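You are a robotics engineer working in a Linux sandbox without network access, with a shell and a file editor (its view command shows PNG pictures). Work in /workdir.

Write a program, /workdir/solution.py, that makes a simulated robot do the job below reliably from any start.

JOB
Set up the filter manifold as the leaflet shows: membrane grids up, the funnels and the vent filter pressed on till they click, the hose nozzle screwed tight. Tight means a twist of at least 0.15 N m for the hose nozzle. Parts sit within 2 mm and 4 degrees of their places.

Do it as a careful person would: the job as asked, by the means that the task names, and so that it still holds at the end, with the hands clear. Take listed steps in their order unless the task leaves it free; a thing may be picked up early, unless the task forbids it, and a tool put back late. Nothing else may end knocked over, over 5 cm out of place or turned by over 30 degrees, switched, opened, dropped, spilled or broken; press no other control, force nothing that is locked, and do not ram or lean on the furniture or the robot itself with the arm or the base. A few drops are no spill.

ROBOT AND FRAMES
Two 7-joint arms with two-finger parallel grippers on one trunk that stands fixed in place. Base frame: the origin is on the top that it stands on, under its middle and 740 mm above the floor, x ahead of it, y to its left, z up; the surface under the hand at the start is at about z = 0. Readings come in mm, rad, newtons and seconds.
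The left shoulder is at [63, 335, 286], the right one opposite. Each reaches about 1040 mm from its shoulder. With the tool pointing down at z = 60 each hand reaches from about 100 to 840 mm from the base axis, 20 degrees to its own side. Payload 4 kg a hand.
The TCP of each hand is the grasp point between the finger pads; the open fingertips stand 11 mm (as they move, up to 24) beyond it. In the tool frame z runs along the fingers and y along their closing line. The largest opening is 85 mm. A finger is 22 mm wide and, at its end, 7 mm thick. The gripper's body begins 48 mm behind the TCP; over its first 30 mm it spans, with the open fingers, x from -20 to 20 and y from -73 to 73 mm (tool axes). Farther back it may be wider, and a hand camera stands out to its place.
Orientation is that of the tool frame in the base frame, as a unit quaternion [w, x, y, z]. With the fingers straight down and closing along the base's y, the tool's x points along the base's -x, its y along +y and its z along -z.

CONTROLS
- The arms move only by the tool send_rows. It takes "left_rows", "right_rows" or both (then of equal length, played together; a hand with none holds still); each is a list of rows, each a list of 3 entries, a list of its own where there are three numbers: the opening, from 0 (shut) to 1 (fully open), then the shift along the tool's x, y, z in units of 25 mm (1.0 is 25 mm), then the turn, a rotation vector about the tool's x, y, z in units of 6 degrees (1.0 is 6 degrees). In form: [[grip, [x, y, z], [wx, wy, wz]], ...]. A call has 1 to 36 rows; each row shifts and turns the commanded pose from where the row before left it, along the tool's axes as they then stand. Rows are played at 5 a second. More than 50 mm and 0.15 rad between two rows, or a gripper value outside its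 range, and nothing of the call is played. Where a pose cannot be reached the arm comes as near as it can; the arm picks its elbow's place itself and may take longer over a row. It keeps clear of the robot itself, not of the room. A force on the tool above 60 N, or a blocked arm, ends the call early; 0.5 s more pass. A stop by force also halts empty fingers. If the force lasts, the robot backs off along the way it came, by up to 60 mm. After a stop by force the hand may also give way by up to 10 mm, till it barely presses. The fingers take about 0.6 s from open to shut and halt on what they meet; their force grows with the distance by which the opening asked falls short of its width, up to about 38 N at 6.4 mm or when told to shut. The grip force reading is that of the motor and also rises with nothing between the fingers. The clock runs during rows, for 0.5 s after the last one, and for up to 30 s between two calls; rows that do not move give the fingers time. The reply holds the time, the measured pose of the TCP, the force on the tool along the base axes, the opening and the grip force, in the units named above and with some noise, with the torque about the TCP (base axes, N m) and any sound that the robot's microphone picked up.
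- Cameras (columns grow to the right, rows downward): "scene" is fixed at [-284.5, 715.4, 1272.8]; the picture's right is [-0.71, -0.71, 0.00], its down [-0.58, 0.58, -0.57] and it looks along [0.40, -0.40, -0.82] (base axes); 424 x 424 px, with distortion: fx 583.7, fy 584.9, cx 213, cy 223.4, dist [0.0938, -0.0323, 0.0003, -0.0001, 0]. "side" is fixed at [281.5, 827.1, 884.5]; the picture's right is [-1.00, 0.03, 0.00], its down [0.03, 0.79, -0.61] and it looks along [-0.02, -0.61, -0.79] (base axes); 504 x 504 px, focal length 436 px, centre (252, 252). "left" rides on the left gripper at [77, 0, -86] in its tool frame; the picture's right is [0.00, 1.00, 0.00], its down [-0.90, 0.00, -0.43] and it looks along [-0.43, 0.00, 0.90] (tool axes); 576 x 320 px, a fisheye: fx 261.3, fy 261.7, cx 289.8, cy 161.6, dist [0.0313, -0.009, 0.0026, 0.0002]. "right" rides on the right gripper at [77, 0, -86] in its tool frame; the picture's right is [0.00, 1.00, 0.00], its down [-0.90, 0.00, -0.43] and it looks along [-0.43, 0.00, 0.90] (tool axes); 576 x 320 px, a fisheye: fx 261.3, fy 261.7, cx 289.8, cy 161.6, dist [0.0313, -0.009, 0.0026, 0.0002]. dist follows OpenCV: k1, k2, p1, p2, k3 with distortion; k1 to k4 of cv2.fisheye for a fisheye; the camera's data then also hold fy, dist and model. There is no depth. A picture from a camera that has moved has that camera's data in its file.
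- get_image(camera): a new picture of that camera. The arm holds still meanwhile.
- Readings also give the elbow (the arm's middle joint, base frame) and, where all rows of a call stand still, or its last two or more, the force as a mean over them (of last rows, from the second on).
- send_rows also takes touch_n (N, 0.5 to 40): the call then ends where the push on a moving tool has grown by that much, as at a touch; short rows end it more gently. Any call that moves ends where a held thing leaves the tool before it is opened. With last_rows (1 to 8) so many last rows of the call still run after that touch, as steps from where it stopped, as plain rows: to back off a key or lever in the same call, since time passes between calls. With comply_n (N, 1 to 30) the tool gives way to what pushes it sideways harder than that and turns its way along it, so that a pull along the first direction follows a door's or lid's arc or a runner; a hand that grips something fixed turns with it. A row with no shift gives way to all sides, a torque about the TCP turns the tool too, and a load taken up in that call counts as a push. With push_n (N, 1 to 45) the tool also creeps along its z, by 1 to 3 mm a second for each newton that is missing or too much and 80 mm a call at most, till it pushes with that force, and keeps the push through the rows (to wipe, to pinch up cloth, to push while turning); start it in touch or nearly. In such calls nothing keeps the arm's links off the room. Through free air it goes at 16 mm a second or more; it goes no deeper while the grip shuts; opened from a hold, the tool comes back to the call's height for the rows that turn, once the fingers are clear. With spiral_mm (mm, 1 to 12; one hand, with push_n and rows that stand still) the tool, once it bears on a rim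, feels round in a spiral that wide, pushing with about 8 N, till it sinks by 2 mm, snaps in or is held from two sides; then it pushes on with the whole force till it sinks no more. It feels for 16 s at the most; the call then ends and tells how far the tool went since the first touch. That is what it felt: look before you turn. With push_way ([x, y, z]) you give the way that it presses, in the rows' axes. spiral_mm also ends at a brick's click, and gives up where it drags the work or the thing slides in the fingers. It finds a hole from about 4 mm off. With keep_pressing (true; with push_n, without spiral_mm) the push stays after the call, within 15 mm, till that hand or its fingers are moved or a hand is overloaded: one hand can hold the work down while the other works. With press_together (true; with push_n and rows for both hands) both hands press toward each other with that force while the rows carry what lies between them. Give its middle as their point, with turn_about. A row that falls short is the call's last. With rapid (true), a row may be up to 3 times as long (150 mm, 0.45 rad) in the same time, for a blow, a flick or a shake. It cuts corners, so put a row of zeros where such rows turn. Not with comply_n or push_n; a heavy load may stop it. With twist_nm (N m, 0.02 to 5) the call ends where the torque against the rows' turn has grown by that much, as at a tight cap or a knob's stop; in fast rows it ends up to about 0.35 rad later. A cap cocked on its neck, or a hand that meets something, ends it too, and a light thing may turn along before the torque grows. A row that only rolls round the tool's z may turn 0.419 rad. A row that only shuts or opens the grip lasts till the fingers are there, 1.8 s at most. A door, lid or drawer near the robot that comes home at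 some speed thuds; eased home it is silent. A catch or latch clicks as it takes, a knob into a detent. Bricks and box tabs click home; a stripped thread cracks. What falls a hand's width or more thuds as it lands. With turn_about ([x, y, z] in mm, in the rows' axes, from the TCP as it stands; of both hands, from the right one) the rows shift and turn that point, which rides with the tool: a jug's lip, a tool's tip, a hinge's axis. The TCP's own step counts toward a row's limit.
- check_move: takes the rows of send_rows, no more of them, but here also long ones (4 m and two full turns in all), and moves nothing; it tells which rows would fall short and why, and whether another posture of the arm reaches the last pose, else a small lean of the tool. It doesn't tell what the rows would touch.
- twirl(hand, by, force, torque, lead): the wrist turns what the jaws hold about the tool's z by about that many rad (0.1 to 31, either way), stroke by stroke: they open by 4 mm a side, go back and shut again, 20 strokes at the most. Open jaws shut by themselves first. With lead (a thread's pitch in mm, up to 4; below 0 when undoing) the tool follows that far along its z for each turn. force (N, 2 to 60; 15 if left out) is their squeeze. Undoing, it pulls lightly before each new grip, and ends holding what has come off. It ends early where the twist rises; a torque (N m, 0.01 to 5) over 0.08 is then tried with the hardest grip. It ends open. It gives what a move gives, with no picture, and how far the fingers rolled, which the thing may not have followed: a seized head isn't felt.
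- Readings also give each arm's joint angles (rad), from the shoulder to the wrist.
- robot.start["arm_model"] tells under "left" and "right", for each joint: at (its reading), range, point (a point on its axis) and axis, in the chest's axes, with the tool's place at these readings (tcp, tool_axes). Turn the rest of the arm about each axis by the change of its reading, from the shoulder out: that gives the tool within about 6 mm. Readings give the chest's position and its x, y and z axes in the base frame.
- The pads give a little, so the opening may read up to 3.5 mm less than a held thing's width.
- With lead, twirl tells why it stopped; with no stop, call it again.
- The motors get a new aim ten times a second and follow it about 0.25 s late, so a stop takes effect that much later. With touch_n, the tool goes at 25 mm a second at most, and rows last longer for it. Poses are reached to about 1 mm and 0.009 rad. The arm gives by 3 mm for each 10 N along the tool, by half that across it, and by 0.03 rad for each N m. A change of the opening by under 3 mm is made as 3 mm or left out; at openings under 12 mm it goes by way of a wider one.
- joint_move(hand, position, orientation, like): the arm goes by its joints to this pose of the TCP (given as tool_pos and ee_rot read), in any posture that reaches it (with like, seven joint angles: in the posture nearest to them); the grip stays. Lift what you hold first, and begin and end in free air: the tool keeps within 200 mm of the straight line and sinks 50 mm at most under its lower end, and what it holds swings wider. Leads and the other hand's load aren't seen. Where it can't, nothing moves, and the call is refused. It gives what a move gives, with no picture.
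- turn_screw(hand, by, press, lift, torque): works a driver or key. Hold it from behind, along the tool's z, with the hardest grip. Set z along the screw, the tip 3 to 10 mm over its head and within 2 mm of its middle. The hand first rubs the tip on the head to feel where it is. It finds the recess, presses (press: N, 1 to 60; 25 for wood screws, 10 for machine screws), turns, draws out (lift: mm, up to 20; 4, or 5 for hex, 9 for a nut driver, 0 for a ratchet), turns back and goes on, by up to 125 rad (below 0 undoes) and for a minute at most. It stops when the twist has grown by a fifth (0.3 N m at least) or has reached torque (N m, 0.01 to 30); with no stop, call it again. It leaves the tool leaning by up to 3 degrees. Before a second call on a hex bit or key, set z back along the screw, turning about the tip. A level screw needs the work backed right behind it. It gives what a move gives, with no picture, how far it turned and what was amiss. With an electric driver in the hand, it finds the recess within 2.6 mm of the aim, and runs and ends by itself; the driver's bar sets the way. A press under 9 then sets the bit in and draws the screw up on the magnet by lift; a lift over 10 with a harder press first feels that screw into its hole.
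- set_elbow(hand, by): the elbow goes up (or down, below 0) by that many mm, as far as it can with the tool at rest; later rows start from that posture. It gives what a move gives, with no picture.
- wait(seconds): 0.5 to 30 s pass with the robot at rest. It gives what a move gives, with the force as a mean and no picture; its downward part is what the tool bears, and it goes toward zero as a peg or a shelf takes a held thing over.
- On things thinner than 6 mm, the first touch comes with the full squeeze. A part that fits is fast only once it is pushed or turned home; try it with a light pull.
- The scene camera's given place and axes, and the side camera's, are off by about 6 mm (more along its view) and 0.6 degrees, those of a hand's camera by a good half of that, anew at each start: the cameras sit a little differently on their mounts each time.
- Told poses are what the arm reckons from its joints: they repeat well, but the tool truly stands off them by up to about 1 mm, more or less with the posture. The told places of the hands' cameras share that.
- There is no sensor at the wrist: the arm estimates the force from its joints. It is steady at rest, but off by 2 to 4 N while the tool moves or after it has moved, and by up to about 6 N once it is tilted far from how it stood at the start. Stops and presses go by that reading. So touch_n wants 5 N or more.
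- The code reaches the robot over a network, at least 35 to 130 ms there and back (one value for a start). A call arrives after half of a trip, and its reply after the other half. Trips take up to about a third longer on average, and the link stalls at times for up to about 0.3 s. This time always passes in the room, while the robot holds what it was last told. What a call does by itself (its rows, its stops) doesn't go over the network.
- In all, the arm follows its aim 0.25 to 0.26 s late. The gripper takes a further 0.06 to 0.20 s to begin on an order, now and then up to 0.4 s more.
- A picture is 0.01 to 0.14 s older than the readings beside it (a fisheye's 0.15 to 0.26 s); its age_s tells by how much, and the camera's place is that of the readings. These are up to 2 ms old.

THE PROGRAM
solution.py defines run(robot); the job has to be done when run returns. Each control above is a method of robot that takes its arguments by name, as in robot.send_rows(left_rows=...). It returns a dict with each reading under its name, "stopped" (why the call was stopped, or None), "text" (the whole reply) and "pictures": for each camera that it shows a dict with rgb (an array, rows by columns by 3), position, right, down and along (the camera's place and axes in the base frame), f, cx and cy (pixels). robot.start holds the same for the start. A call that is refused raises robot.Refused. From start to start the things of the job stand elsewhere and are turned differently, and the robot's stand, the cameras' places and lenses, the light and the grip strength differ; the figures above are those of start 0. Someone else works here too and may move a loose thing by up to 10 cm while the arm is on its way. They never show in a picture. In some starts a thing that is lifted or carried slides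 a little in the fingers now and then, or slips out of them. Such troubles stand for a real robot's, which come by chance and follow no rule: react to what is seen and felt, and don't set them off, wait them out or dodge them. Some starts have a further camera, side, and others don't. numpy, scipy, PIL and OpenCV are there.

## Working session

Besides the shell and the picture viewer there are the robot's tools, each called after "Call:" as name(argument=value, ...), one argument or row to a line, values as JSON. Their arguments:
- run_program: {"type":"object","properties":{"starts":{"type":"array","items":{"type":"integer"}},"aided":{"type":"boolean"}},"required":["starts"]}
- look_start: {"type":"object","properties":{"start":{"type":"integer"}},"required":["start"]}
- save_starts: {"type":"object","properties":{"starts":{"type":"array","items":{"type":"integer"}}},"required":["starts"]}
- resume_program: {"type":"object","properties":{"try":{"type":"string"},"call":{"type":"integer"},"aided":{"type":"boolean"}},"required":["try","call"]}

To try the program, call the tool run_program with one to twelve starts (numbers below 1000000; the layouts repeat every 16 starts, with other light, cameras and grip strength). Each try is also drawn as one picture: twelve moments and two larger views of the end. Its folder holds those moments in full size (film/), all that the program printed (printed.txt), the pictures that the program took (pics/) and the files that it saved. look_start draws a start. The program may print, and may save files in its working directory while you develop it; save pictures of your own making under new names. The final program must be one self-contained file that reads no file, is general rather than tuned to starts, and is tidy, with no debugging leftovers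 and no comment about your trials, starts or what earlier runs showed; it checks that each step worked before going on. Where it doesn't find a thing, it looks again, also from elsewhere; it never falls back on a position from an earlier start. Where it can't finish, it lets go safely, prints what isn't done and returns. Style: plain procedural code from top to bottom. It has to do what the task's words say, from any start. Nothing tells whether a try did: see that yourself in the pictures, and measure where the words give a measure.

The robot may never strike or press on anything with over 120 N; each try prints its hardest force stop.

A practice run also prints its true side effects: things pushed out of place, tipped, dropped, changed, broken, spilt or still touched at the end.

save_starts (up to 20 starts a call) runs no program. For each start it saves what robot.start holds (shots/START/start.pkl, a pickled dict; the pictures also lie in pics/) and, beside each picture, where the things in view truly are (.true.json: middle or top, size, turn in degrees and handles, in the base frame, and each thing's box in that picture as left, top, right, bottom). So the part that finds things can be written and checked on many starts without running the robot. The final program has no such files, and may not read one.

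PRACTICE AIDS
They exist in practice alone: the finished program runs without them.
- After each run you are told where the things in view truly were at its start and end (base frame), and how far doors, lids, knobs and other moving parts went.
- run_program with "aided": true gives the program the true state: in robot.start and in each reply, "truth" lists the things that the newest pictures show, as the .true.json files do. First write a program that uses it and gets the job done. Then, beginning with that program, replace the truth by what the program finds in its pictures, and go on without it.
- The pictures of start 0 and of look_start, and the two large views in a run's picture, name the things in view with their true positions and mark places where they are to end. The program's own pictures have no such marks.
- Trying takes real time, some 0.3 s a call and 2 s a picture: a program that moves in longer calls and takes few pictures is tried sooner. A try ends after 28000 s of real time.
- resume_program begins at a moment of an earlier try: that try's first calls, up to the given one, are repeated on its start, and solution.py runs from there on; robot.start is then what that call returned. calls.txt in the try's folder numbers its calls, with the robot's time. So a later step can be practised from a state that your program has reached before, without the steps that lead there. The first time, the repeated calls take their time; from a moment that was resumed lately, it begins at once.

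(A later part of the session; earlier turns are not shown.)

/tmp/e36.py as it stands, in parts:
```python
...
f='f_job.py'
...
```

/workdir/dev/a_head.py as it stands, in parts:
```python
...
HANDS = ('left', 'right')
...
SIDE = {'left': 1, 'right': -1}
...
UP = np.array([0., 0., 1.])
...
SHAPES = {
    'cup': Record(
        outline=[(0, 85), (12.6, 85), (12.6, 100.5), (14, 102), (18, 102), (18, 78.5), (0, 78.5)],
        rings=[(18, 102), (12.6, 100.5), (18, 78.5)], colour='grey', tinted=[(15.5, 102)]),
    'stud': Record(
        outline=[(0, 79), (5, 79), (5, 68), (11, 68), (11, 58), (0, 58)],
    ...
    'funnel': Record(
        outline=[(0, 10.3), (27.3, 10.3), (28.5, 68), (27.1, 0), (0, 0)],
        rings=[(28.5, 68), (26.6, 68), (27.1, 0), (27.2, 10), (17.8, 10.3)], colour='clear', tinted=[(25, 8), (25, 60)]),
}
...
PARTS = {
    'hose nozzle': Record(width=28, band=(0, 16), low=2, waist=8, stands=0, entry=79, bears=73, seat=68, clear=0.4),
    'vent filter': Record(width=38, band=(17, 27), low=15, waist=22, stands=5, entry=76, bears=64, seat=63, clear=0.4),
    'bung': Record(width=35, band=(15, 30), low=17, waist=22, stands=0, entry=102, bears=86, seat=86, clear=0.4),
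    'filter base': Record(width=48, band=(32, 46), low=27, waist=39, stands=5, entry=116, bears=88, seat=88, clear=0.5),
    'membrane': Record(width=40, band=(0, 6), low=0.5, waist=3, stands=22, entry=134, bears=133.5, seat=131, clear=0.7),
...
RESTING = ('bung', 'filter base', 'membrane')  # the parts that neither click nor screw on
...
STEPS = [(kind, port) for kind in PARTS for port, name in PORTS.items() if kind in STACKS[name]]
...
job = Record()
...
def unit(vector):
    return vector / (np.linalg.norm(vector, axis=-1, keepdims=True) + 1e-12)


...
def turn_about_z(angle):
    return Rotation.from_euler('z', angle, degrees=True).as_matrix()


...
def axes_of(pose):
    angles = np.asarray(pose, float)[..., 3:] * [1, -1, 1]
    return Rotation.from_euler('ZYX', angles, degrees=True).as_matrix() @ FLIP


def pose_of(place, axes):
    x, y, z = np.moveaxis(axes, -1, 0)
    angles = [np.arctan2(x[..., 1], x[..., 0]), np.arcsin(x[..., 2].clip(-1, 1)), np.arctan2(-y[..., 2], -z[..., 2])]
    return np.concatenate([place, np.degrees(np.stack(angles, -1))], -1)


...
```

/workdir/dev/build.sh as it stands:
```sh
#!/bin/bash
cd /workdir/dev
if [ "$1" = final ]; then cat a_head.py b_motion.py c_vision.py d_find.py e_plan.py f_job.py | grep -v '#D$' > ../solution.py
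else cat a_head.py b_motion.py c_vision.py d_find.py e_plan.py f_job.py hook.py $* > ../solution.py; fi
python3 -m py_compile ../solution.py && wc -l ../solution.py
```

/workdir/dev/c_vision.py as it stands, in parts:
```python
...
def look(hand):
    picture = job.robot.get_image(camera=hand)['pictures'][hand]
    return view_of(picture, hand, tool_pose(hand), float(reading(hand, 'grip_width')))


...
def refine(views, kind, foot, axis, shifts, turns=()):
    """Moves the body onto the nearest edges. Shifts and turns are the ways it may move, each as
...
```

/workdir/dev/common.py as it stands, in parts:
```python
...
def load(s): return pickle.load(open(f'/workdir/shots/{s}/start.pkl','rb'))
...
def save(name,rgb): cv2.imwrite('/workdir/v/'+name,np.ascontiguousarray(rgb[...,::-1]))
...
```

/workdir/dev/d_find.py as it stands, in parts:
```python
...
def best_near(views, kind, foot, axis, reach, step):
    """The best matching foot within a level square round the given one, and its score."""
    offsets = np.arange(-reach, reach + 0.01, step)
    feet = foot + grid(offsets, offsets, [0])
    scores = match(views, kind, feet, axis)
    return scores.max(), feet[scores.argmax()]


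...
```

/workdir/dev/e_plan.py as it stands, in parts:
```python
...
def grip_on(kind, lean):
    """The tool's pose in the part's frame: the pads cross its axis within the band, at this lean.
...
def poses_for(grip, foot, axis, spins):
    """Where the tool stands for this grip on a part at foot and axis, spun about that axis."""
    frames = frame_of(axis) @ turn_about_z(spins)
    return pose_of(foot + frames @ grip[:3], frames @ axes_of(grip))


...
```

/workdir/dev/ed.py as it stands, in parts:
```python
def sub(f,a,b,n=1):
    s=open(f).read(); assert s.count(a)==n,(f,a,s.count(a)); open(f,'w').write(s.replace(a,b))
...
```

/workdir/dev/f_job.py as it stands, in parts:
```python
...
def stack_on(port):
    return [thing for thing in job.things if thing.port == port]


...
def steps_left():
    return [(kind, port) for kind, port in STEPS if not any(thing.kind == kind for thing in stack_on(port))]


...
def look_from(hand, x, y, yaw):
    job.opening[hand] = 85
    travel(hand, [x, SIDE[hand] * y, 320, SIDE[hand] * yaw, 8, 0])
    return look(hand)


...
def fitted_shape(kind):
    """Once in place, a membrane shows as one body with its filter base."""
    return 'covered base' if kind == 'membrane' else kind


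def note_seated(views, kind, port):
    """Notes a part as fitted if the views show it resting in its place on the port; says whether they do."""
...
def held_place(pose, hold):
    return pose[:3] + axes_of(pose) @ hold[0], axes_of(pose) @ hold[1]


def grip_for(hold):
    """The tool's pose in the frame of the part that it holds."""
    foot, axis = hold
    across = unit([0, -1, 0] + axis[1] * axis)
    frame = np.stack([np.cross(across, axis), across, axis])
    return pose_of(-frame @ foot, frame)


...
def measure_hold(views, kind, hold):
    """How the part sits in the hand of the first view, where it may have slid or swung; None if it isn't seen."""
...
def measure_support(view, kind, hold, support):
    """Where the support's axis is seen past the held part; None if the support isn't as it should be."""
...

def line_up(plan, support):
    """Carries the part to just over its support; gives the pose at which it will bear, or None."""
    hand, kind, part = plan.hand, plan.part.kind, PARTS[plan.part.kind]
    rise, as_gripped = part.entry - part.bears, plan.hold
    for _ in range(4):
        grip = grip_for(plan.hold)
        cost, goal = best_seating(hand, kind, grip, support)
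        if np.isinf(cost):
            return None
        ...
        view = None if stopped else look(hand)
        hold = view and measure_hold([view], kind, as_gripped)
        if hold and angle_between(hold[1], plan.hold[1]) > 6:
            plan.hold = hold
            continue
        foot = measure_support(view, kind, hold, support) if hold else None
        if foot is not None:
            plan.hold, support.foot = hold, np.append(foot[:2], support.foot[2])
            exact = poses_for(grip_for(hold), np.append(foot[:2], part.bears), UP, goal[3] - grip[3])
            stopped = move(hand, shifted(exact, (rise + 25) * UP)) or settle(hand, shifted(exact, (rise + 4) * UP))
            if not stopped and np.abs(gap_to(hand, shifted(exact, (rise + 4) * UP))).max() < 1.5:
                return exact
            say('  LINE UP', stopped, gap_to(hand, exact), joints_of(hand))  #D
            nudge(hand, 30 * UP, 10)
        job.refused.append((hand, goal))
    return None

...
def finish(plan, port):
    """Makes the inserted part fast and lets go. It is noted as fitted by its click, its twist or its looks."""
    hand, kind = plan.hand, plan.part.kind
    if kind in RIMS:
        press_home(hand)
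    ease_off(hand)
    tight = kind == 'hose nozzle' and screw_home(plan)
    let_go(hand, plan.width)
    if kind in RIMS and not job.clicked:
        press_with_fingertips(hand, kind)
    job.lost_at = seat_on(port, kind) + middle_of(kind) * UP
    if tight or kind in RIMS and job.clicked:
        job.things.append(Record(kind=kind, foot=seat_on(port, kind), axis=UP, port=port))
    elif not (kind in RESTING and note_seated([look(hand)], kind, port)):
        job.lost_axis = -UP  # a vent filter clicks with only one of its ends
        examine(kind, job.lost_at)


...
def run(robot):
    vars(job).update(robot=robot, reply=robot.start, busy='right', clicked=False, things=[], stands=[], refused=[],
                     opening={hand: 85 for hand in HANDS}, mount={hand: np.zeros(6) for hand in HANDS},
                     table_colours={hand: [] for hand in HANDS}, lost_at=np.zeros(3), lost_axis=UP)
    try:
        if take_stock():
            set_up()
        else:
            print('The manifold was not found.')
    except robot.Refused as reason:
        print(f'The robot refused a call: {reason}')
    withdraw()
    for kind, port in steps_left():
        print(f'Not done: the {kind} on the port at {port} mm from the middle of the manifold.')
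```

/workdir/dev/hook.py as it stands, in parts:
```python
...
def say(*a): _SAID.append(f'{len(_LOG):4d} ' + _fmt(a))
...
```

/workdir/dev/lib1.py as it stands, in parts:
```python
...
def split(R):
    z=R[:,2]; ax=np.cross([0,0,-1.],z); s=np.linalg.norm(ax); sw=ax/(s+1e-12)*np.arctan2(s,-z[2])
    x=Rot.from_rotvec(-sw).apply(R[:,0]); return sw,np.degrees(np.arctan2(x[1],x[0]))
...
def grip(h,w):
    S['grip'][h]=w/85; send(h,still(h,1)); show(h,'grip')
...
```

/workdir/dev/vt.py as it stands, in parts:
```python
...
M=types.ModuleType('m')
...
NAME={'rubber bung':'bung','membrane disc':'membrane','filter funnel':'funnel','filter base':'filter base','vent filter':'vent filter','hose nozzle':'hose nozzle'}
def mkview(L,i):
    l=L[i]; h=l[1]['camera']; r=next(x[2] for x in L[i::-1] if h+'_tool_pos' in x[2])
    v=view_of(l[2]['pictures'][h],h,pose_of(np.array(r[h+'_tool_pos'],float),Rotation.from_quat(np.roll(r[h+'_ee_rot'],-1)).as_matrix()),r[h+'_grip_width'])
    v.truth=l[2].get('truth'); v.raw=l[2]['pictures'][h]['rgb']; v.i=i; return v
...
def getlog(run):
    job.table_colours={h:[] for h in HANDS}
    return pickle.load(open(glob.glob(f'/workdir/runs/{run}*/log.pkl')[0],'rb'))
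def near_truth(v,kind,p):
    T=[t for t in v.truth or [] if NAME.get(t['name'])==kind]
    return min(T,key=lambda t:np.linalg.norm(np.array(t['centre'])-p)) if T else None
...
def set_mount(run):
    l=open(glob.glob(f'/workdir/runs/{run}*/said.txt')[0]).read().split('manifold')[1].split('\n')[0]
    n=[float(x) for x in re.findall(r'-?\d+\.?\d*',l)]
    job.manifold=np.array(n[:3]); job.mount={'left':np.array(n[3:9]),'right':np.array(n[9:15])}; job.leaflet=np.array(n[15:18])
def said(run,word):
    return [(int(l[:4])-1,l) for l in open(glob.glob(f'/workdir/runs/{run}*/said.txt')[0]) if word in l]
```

```bash
cd /workdir/dev && cat > t75.py <<'EOF'
from vt import *
H={'bung':101,'filter base':111,'membrane':134,'funnel':161,'hose nozzle':89,'vent filter':86}
K=('bung','filter base','membrane','funnel'); SUP={'bung':None,'filter base':'bung','membrane':'filter base','funnel':'filter base'}
rec=[]
for path in sorted(glob.glob('/workdir/runs/04[3-9]*/said.txt')+glob.glob('/workdir/runs/053*/said.txt')):
    run=path.split('/')[3]; L=getlog(run)
    pics=[(i,l[2]['truth']) for i,l in enumerate(L) if l[0]=='get_image' and l[2].get('truth')]
    def axis_at(i):
        last={}
        for j,TT in pics:
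            if j>i and len(last)==3: break
            for t in TT:
                k=NAME.get(t['name'])
                if 'manifold' in t['name']: last['m']=np.array(t['centre'][:2])
                elif k in('hose nozzle','vent filter') and abs(t['centre'][2]-H[k])<1.1 and t['tilt']<3: last[k]=np.array(t['centre'][:2])
        return (sum(last.values())/3,unit(last['vent filter']-last['hose nozzle'])) if len(last)==3 else None
    def at(kind,p,i,after):
        for j,TT in (pics if after else pics[::-1]):
            if (j>i) if after else (j<=i):
                for t in TT:
                    if NAME.get(t['name'])==kind and abs(t['centre'][2]-H[kind])<1.1 and np.linalg.norm(t['centre'][:2]-p)<6: return np.array(t['centre'][:2])
    lines=open(path).read().split('\n'); head=None
    for n,l in enumerate(lines):
        if len(l)>5 and l[5]!=' ': head=l
        if not (l[5:].startswith('  support') and head): continue
        kind=next((k for k in K if head[5:].startswith(k)),None)
        if not kind or 'lowered' not in lines[n+1]: continue
        port=int(head[5+len(kind):].split()[0]); i=int(l[:4])-1; j=int(lines[n+1][:4])-1
        a=axis_at(i)
        if a is None: continue
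        p=a[0]+port*a[1]; h=L[i][1]['camera']; r=L[j][2]
        pose=pose_of(np.array(r[h+'_tool_pos']),Rotation.from_quat(np.roll(r[h+'_ee_rot'],-1)).as_matrix())
        before=p if kind=='bung' else at(SUP[kind],p,i,False); after=at(kind,p,j,True)
        if before is None or after is None: continue
        Rz=turn_about_z(pose[3])[:2,:2]
        rec.append(dict(run=run,kind=kind,hand=h,i=i,j=j,port=port,pose=pose,p=p,before=before,after=after,d=(after-before)@Rz,gap=np.array([float(x) for x in re.findall(r'-?\d+\.?\d*',lines[n+1][5:])][:3])))
pickle.dump(rec,open('/tmp/rec.pkl','wb'))
for k in K:
    for name,f in(('all',lambda r:1),('lean<-12',lambda r:r['pose'][4]<-12),('level',lambda r:abs(r['pose'][4])<=12),('lean>12',lambda r:r['pose'][4]>12)):
        v=np.array([r['d'] for r in rec if r['kind']==k and f(r)])
        if len(v)>2: print(f'{k:12s}{name:9s} n={len(v):3d} mean',v.mean(0),'sd',v.std(0))
EOF
python3 t75.py
```

```text
bung        all       n=112 mean [0.1  0.11] sd [0.53 0.45]
bung        lean<-12  n= 51 mean [0.33 0.07] sd [0.51 0.44]
bung        level     n= 55 mean [-0.07  0.12] sd [0.47 0.46]
bung        lean>12   n=  6 mean [-0.35  0.28] sd [0.32 0.47]
filter base all       n=108 mean [ 0.1  -0.01] sd [0.62 0.56]
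filter base lean<-12  n=  5 mean [ 0.13 -0.12] sd [0.45 0.61]
filter base level     n=100 mean [0.11 0.  ] sd [0.62 0.55]
filter base lean>12   n=  3 mean [-0.41 -0.24] sd [0.41 0.53]
membrane    all       n=109 mean [0.07 0.09] sd [0.46 0.42]
membrane    lean<-12  n=  4 mean [0.43 0.18] sd [0.44 0.31]
membrane    level     n=104 mean [0.06 0.09] sd [0.46 0.43]
funnel      all       n=  7 mean [-0.76  0.28] sd [0.53 0.59]
funnel      lean<-12  n=  7 mean [-0.76  0.28] sd [0.53 0.59]
```

```bash
cd /workdir/dev && sed -i "s/lines=open(path).read().split('\\\\n'); head=None/lines=[x for x in open(path).read().split('\\\\n') if '  grid' not in x]; head=None/" t75.py && grep -n "lines=" t75.py && python3 t75.py | grep funnel; tail -22 ../runs/053_start97/said.txt | cut -c1-170
```

```text
22:    lines=[x for x in open(path).read().split('\n') if '  grid' not in x]; head=None
funnel      all       n= 72 mean [-0.4  -0.04] sd [0.65 0.57]
funnel      lean<-12  n= 16 mean [-0.48  0.18] sd [0.73 0.58]
funnel      level     n= 56 mean [-0.38 -0.1 ] sd [0.62 0.55]
 491   lowered [0.43 -0.27 2.5 -0.23 -0.11 0.16] [2.5 -0.80 0.30] True False
 496   pressed 5 15.2 True
 500 funnel 0 direct right -16.0 [205.6 -451.6 64.3 -45.0 -16.0 -0.00] 1.8 t 874.7
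 503   sight funnel [203.5 -451.4 0.22] [-0.51 -1.4 0.22] 0.59 err [-0.50 -0.40 0.20] tilt 0 0
 506   shut 54.7 28.8 [-0.40 1.1 1.2]
 507   carry 275
 510   hold [0.40 0.04 -1.3] [-0.11 0.16 0.03] 0.68 0.68 54.7 err [1.6 0.70 1.1] tilt 0 0
 510   support membrane [-0.65 0.22 -0.01] 0.88
 510   grid 21.6
 517   lowered [0.21 0.03 1.3 0.02 0.01 0.04] [-0.20 -0.20 1.2] True False
 524   pressed 7 19.6 True
 528 funnel 100 direct left 24.0 [204.9 -362.8 64.8 -105.0 24.0 -0.00] 2.6 t 918.9
 531   straighten [21 -11 79 103 11 79 -14] 71
 535   straightened [-13 -18 34 120 10 75 -18]
 539   sight funnel [202.7 -365.0 -0.06] [-1.3 0.96 -0.06] 0.74 err [-0.30 1.0 -0.10] tilt 0 0
 542   shut 56.5 29.1 [-0.90 -1.3 2.2]
 543   carry 275
 546   hold [0.24 0.10 -0.10] [-0.16 -0.23 -0.07] 0.66 0.62 56.5 err [-0.50 0.30 0.00] tilt 0 0
 546   support membrane [-0.26 0.96 0.00] 0.99
 546   grid 9.9
 551   lowered [-0.43 -0.50 0.42 0.14 -0.15 -0.02] [0.40 1.6 0.70] True False
 559   pressed 8 22.6 True
```

```bash
cd /workdir/dev && export OMP_NUM_THREADS=1 OPENBLAS_NUM_THREADS=1 && cat > t76.py <<'EOF'
from vt import *
M.say=lambda *a:None; M.held_error=lambda *a:''
rec=pickle.load(open('/tmp/rec.pkl','rb')); cur=None
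SUP={'bung':'cup','filter base':'bung','membrane':'filter base','funnel':'membrane'}
for r in rec:
    if r['run']!=cur:
        cur=r['run']; L=getlog(cur); set_mount(cur)
        for i,l in enumerate(L[:70]):
            if l[0]=='get_image': mkview(L,i)
    v=mkview(L,r['i']); k=r['kind']; sk=SUP[k]
    z=0 if sk=='cup' else PARTS[sk].seat
    hold=next(np.array([float(x) for x in re.findall(r'-?\d+\.?\d*',l[5:])][:6]) for i,l in said(cur,'  hold') if i==r['i'])
    g=grip_on(k,r['pose'][4]); h=(-g[:3]@axes_of(g)+hold[:3],unit(UP@axes_of(g)+np.radians(hold[3:])))
    sup=Record(kind=sk,foot=np.append(r['before'],z))
    r['sup']=measure_support(v,k,h,sup); r['eye1']=v.eye[0]
    if k=='funnel' or r['sup'] is None: continue
    n=next(n for n in range(r['j'],len(L)) if L[n][0]=='get_image')
    if not any('finish' in w for w in L[n][3]) or any('examine' in w for w in L[n][3]): continue
    v=mkview(L,n); seat=np.append(r['sup'][:2],PARTS[k].seat)
    _,foot=best_near([v],fitted_shape(k),seat,UP,4,.5)
    r['seat']=refine([v],fitted_shape(k),foot,UP,np.diag([1,1,.2]))[0]
    r['seat2']=refine([v],fitted_shape(k),foot,UP,np.diag([1,1,.01]))[0]; r['eye2']=v.eye[0]
pickle.dump(rec,open('/tmp/rec2.pkl','wb'))
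EOF
cat > t77.py <<'EOF'
from vt import *
rec=pickle.load(open('/tmp/rec2.pkl','rb'))
for key in('seat','seat2'):
  for k in RESTING:
    R=[r for r in rec if r['kind']==k and key in r]
    e=np.array([(r[key]-r['sup'])[:2]@turn_about_z(r['pose'][3])[:2,:2] for r in R]); d=np.array([r['d'] for r in R])
    print(key,f'{k:12s} n={len(R)} est mean',e.mean(0),'sd',e.std(0),'| true sd',d.std(0),'| est-true mean',(e-d).mean(0),'sd',(e-d).std(0),'slope',[np.polyfit(e[:,a],d[:,a],1)[0].round(2) for a in(0,1)])
EOF
time python3 t76.py && python3 t77.py
```

```text
seat bung         n=110 est mean [0.3  0.11] sd [0.84 0.39] | true sd [0.53 0.45] | est-true mean [0.21 0.  ] sd [0.88 0.42] slope [np.float64(0.14), np.float64(0.6)]
seat filter base  n=108 est mean [ 0.3  -0.08] sd [0.58 0.42] | true sd [0.62 0.56] | est-true mean [ 0.2  -0.08] sd [0.47 0.39] slope [np.float64(0.74), np.float64(0.94)]
seat membrane     n=109 est mean [-0.03  0.01] sd [0.28 0.28] | true sd [0.46 0.42] | est-true mean [-0.1  -0.08] sd [0.44 0.43] slope [np.float64(0.61), np.float64(0.44)]
seat2 bung         n=110 est mean [0.3  0.11] sd [0.84 0.39] | true sd [0.53 0.45] | est-true mean [0.22 0.  ] sd [0.89 0.42] slope [np.float64(0.14), np.float64(0.6)]
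seat2 filter base  n=108 est mean [ 0.31 -0.08] sd [0.57 0.42] | true sd [0.62 0.56] | est-true mean [ 0.21 -0.08] sd [0.47 0.39] slope [np.float64(0.74), np.float64(0.94)]
seat2 membrane     n=109 est mean [-0.02  0.01] sd [0.28 0.28] | true sd [0.46 0.42] | est-true mean [-0.09 -0.08] sd [0.44 0.43] slope [np.float64(0.62), np.float64(0.45)]
real	0m48.560s
user	0m47.516s
sys	0m0.646s
```

```bash
cd /workdir/dev && export OMP_NUM_THREADS=1 OPENBLAS_NUM_THREADS=1 && cat > t78.py <<'EOF'
from vt import *
rec=pickle.load(open('/tmp/rec2.pkl','rb'))
for k in('bung','filter base','membrane','funnel'):
    R=[r for r in rec if r['kind']==k and r['sup'] is not None]; S=[];Hh=[];T=[];G=[]
    for r in R:
        Rz=turn_about_z(r['pose'][3])[:2,:2]
        l=next(l for i,l in said(r['run'],'  hold') if i==r['i']); n=[float(x) for x in re.findall(r'-?\d+\.?\d*',l[5:])]
        if len(n)<12: continue
        S.append((r['sup'][:2]-r['before'])@Rz); Hh.append([*np.array(n[9:11])@Rz,n[11]]); T.append(n[:6]); G.append([*r['gap'][:2]@Rz,r['gap'][2]])
    S,Hh,T,G=map(np.array,(S,Hh,T,G))
    print(k,len(S),'support err',S.mean(0),S.std(0),'hold err',Hh.mean(0),Hh.std(0),'\n   hold change',np.median(T,0),'arrival gap',G.mean(0)[:2],G.std(0)[:2])
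R=[r for r in rec if r['kind']=='bung' and 'seat' in r]
for lo,hi in((-50,-30),(-30,-12),(-12,-2),(-2,2),(2,50)):
    e=np.array([(r['seat']-r['sup'])[:2]@turn_about_z(r['pose'][3])[:2,:2]-r['d'] for r in R if lo<=r['pose'][4]<hi])
    if len(e): print('bung lean',lo,hi,len(e),e.mean(0),e.std(0))
EOF
python3 t78.py
```

```text
bung 112 support err [-0.1  -0.04] [0.83 0.71] hold err [-0.6  -0.11 -0.34] [1.39 0.78 0.86] 
   hold change [-0.72  0.04  1.2   0.47  0.   -0.05] arrival gap [-0.16  0.06] [0.5  0.42]
filter base 108 support err [0.32 0.06] [0.86 0.92] hold err [ 0.15 -0.11 -0.49] [0.96 0.83 0.71] 
   hold change [ 0.04  0.08  0.07 -0.16 -0.01  0.  ] arrival gap [-0.02 -0.08] [0.39 0.4 ]
membrane 109 support err [0.14 0.03] [0.56 0.67] hold err [-0.32 -0.06 -0.32] [0.71 0.54 0.74] 
   hold change [-0.35 -0.03 -0.01 -0.14 -0.02  0.  ] arrival gap [-0.04  0.06] [0.33 0.38]
funnel 72 support err [-0.12 -0.02] [0.9 0.8] hold err [0.68 0.02 0.7 ] [0.81 0.67 1.  ] 
   hold change [ 0.32  0.04 -0.24 -0.06 -0.03  0.  ] arrival gap [ 0.39 -0.01] [0.4  0.39]
bung lean -50 -30 12 [-0.15  0.06] [1.53 0.49]
bung lean -30 -12 36 [ 0.07 -0.09] [1.08 0.4 ]
bung lean -12 -2 25 [0.41 0.07] [0.5  0.49]
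bung lean -2 2 25 [0.39 0.06] [0.42 0.31]
bung lean 2 50 11 [ 0.23 -0.09] [0.28 0.38]
```

```bash
cd /workdir/dev && export OMP_NUM_THREADS=1 OPENBLAS_NUM_THREADS=1 && cat > t79.py <<'EOF'
from vt import *
M.say=lambda *a:None; M.held_error=lambda *a:''
rec=[r for r in pickle.load(open('/tmp/rec2.pkl','rb')) if r['kind']=='funnel' and r['sup'] is not None]; cur=None
S=SHAPES['funnel']; rings0,out0=list(S.rings),list(S.outline); rows=[]
for r in rec:
    if r['run']!=cur:
        cur=r['run']; L=getlog(cur); set_mount(cur)
        for i,l in enumerate(L[:70]):
            if l[0]=='get_image': mkview(L,i)
    v=mkview(L,r['i']); Rz=turn_about_z(r['pose'][3])[:2,:2]
    g=grip_on('funnel',r['pose'][4]); g=grip_on('funnel',round(r['pose'][4]/4)*4)
    gripped=(-g[:3]@axes_of(g),UP@axes_of(g))
    t=near_truth(v,'funnel',v.pose[:3]); row=[v.width,r['pose'][4]]
    for s in(1,1.005,1.01,1.015):
        S.rings=[(a*s,b) for a,b in rings0]; S.outline=[(a*s,b) for a,b in out0]
        h=measure_hold([v],'funnel',gripped); f,a=held_place(v.pose,h)
        e=(f+34*a-t['centre']); rel=(e[:2]-(r['sup'][:2]-r['before']))@Rz
        row+=[*rel,e[2]]
    rows.append(row)
A=np.array(rows); np.save('/tmp/fun.npy',A)
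for n,s in enumerate((1,1.005,1.01,1.015)): print(s,A[:,2+3*n:5+3*n].mean(0),A[:,2+3*n:5+3*n].std(0))
print('width',np.percentile(A[:,0],[5,25,50,75,95]),'slope of x err on width',np.polyfit(A[:,0]-57,A[:,2],1))
EOF
time python3 t79.py
```

```text
1 [ 0.66 -0.01  0.49] [0.82 0.47 0.9 ]
1.005 [0.5  0.01 0.32] [0.84 0.49 0.95]
1.01 [ 0.37 -0.02  0.16] [0.82 0.47 0.82]
1.015 [ 0.26 -0.    0.11] [0.83 0.45 0.77]
width [54.4  54.88 55.9  56.3  56.5 ] slope of x err on width [-0.25  0.31]
real	6m18.737s
user	5m44.486s
sys	0m29.803s
```

```bash
cd /workdir/dev && export OMP_NUM_THREADS=1 OPENBLAS_NUM_THREADS=1 && cat > t80.py <<'EOF'
from vt import *
rec=pickle.load(open('/tmp/rec2.pkl','rb'))
for k in('bung','filter base','membrane','funnel'):
    R=[r for r in rec if r['kind']==k and r['sup'] is not None]; E=[];C=[];W=[]
    for r in R:
        Rz=turn_about_z(r['pose'][3])[:2,:2]
        l=next(l for i,l in said(r['run'],'  hold') if i==r['i']); n=[float(x) for x in re.findall(r'-?\d+\.?\d*',l[5:])]
        if len(n)<12: continue
        top=max(z for _,z in SHAPES[k].outline)
        change=axes_of(r['pose'])@(np.array(n[:3])+np.radians(n[3:6])*top/2)   # of the centre, base frame
        E.append([*(np.array(n[9:11])-(r['sup'][:2]-r['before']))@Rz,n[11]]); C.append([*change[:2]@Rz,change[2],n[3]])
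    E,C=np.array(E),np.array(C); small=(np.abs(C[:,:3]).max(1)<2.2)&(np.abs(C[:,3])<2.5)
    print(k,'small',small.sum(),'of',len(E),'change',C[small].mean(0),C[small].std(0))
    for w in(0,.25,.5,.75,1):
        e=(E-w*C[:,:3])[small]; print('   back to gripped by',w,'mean',e.mean(0),'rms',np.sqrt((e**2).mean(0)))
    print('   large: measured',np.sqrt((E[~small]**2).mean(0)),'gripped',np.sqrt(((E-C[:,:3])[~small]**2).mean(0)))
EOF
python3 t80.py
```

```text
bung small 80 of 112 change [-0.47 -0.07 -0.48  0.61] [0.83 0.67 0.8  0.46]
   back to gripped by 0 mean [-0.11 -0.07 -0.06] rms [0.92 0.39 0.76]
   back to gripped by 0.25 mean [ 0.01 -0.06  0.06] rms [0.84 0.4  0.66]
   back to gripped by 0.5 mean [ 0.13 -0.04  0.18] rms [0.82 0.48 0.63]
   back to gripped by 0.75 mean [ 0.24 -0.02  0.3 ] rms [0.86 0.6  0.68]
   back to gripped by 1 mean [ 0.36 -0.01  0.42] rms [0.97 0.74 0.8 ]
   large: measured [1.81 0.43 1.24] gripped [1.7  0.76 1.39]
filter base small 94 of 108 change [ 0.04 -0.05 -0.36 -0.25] [0.86 0.63 0.65 0.7 ]
   back to gripped by 0 mean [-0.08 -0.19 -0.41] rms [0.66 0.57 0.77]
   back to gripped by 0.25 mean [-0.09 -0.17 -0.32] rms [0.71 0.62 0.66]
   back to gripped by 0.5 mean [-0.1  -0.16 -0.23] rms [0.82 0.71 0.59]
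   back to gripped by 0.75 mean [-0.11 -0.15 -0.14] rms [0.96 0.81 0.57]
   back to gripped by 1 mean [-0.12 -0.13 -0.05] rms [1.13 0.93 0.61]
   large: measured [1.07 0.49 1.33] gripped [1.93 0.96 0.88]
membrane small 107 of 109 change [-0.36  0.02 -0.04 -0.1 ] [0.55 0.32 0.39 0.41]
   back to gripped by 0 mean [-0.44 -0.09 -0.29] rms [0.72 0.48 0.77]
   back to gripped by 0.25 mean [-0.35 -0.1  -0.28] rms [0.66 0.51 0.74]
   back to gripped by 0.5 mean [-0.26 -0.1  -0.27] rms [0.65 0.54 0.73]
   back to gripped by 0.75 mean [-0.17 -0.11 -0.26] rms [0.67 0.59 0.73]
   back to gripped by 1 mean [-0.08 -0.11 -0.25] rms [0.74 0.64 0.74]
   large: measured [1.68 0.61 1.93] gripped [0.8  1.03 0.76]
funnel small 63 of 72 change [ 0.3   0.01  0.29 -0.07] [0.73 0.45 0.51 0.2 ]
   back to gripped by 0 mean [0.69 0.03 0.46] rms [1.06 0.48 0.79]
   back to gripped by 0.25 mean [0.62 0.03 0.39] rms [1.02 0.54 0.68]
   back to gripped by 0.5 mean [0.54 0.03 0.32] rms [1.03 0.61 0.59]
   back to gripped by 0.75 mean [0.47 0.02 0.25] rms [1.07 0.69 0.52]
   back to gripped by 1 mean [0.4  0.02 0.17] rms [1.14 0.77 0.49]
   large: measured [1.65 0.39 2.76] gripped [1.48 0.97 0.75]
```

```bash
cd /workdir/dev && mkdir -p old/v055 && cp a_head.py b_motion.py c_vision.py d_find.py e_plan.py f_job.py old/v055/ && cat > /tmp/e1.py <<'EOF'
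from ed import *
sub('a_head.py', """        outline=[(0, 10.3), (27.3, 10.3), (28.5, 68), (27.1, 0), (0, 0)],
        rings=[(28.5, 68), (26.6, 68), (27.1, 0), (27.2, 10), (17.8, 10.3)], colour""",
"""        outline=[(0, 10.3), (27.6, 10.3), (28.8, 68), (27.4, 0), (0, 0)],
        rings=[(28.8, 68), (26.9, 68), (27.4, 0), (27.5, 10), (18, 10.3)], colour""")
sub('f_job.py', """def line_up(plan, support):""", '''def note_drift(view, port):
    """Notes how far, within its play, the top part has come to rest off the place where its support was seen."""
    support, part = stack_on(port)[-2:]
    foot, _, _ = refine([view], fitted_shape(part.kind), part.foot, UP, np.diag([1, 1, 0.2]))
    job.drifts[part.kind, port] = np.clip(foot - support.foot, -1.2, 1.2) * [1, 1, 0]
    say('  drift', job.drifts[part.kind, port])  #D


def aim_for(kind, support):
    """Where a part's foot is to bear. A funnel draws its stack along as it clicks, so it is aimed to undo the drift."""
    aim = np.append(support.foot[:2], PARTS[kind].bears)
    if kind == 'funnel':
        return aim - job.drifts['filter base', support.port] - job.drifts['membrane', support.port]
    return aim


def line_up(plan, support):''')
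sub('f_job.py', "exact = poses_for(grip_for(hold), np.append(foot[:2], part.bears), UP, goal[3] - grip[3])", "exact = poses_for(grip_for(hold), aim_for(kind, support), UP, goal[3] - grip[3])")
sub('f_job.py', """    elif not (kind in RESTING and note_seated([look(hand)], kind, port)):
        job.lost_axis""", """        return
    view = look(hand)
    if kind in RESTING and note_seated([view], kind, port):
        note_drift(view, port)
    else:
        job.lost_axis""")
sub('f_job.py', """                     table_colours={hand: [] for hand in HANDS}, lost_at=np.zeros(3), lost_axis=UP)""",
"""                     table_colours={hand: [] for hand in HANDS}, drifts=dict.fromkeys(STEPS, np.zeros(3)),
                     lost_at=np.zeros(3), lost_axis=UP)""")
EOF
PYTHONPATH=. python3 /tmp/e1.py && ./build.sh && sed -n '/^def finish/,/^def review_port/p' f_job.py
```

```text
1811 ../solution.py
def finish(plan, port):
    """Makes the inserted part fast and lets go. It is noted as fitted by its click, its twist or its looks."""
    hand, kind = plan.hand, plan.part.kind
    if kind in RIMS:
        press_home(hand)
    ease_off(hand)
    tight = kind == 'hose nozzle' and screw_home(plan)
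    let_go(hand, plan.width)
    if kind in RIMS and not job.clicked:
        press_with_fingertips(hand, kind)
    job.lost_at = seat_on(port, kind) + middle_of(kind) * UP
    if tight or kind in RIMS and job.clicked:
        job.things.append(Record(kind=kind, foot=seat_on(port, kind), axis=UP, port=port))
        return
    view = look(hand)
    if kind in RESTING and note_seated([view], kind, port):
        note_drift(view, port)
    else:
        job.lost_axis = -UP  # a vent filter clicks with only one of its ends
        examine(kind, job.lost_at)


def review_port(port):
```

```bash
cd /workdir/dev && cat > x_last.py <<'EOF'


_withdraw = withdraw
def withdraw():
    if not steps_left():
        x, y, _ = job.manifold
        look_from(job.busy, max(x + 30, 260), SIDE[job.busy] * y, 0)
    _withdraw()
EOF
./build.sh x_last.py
```

```text
1819 ../solution.py
```

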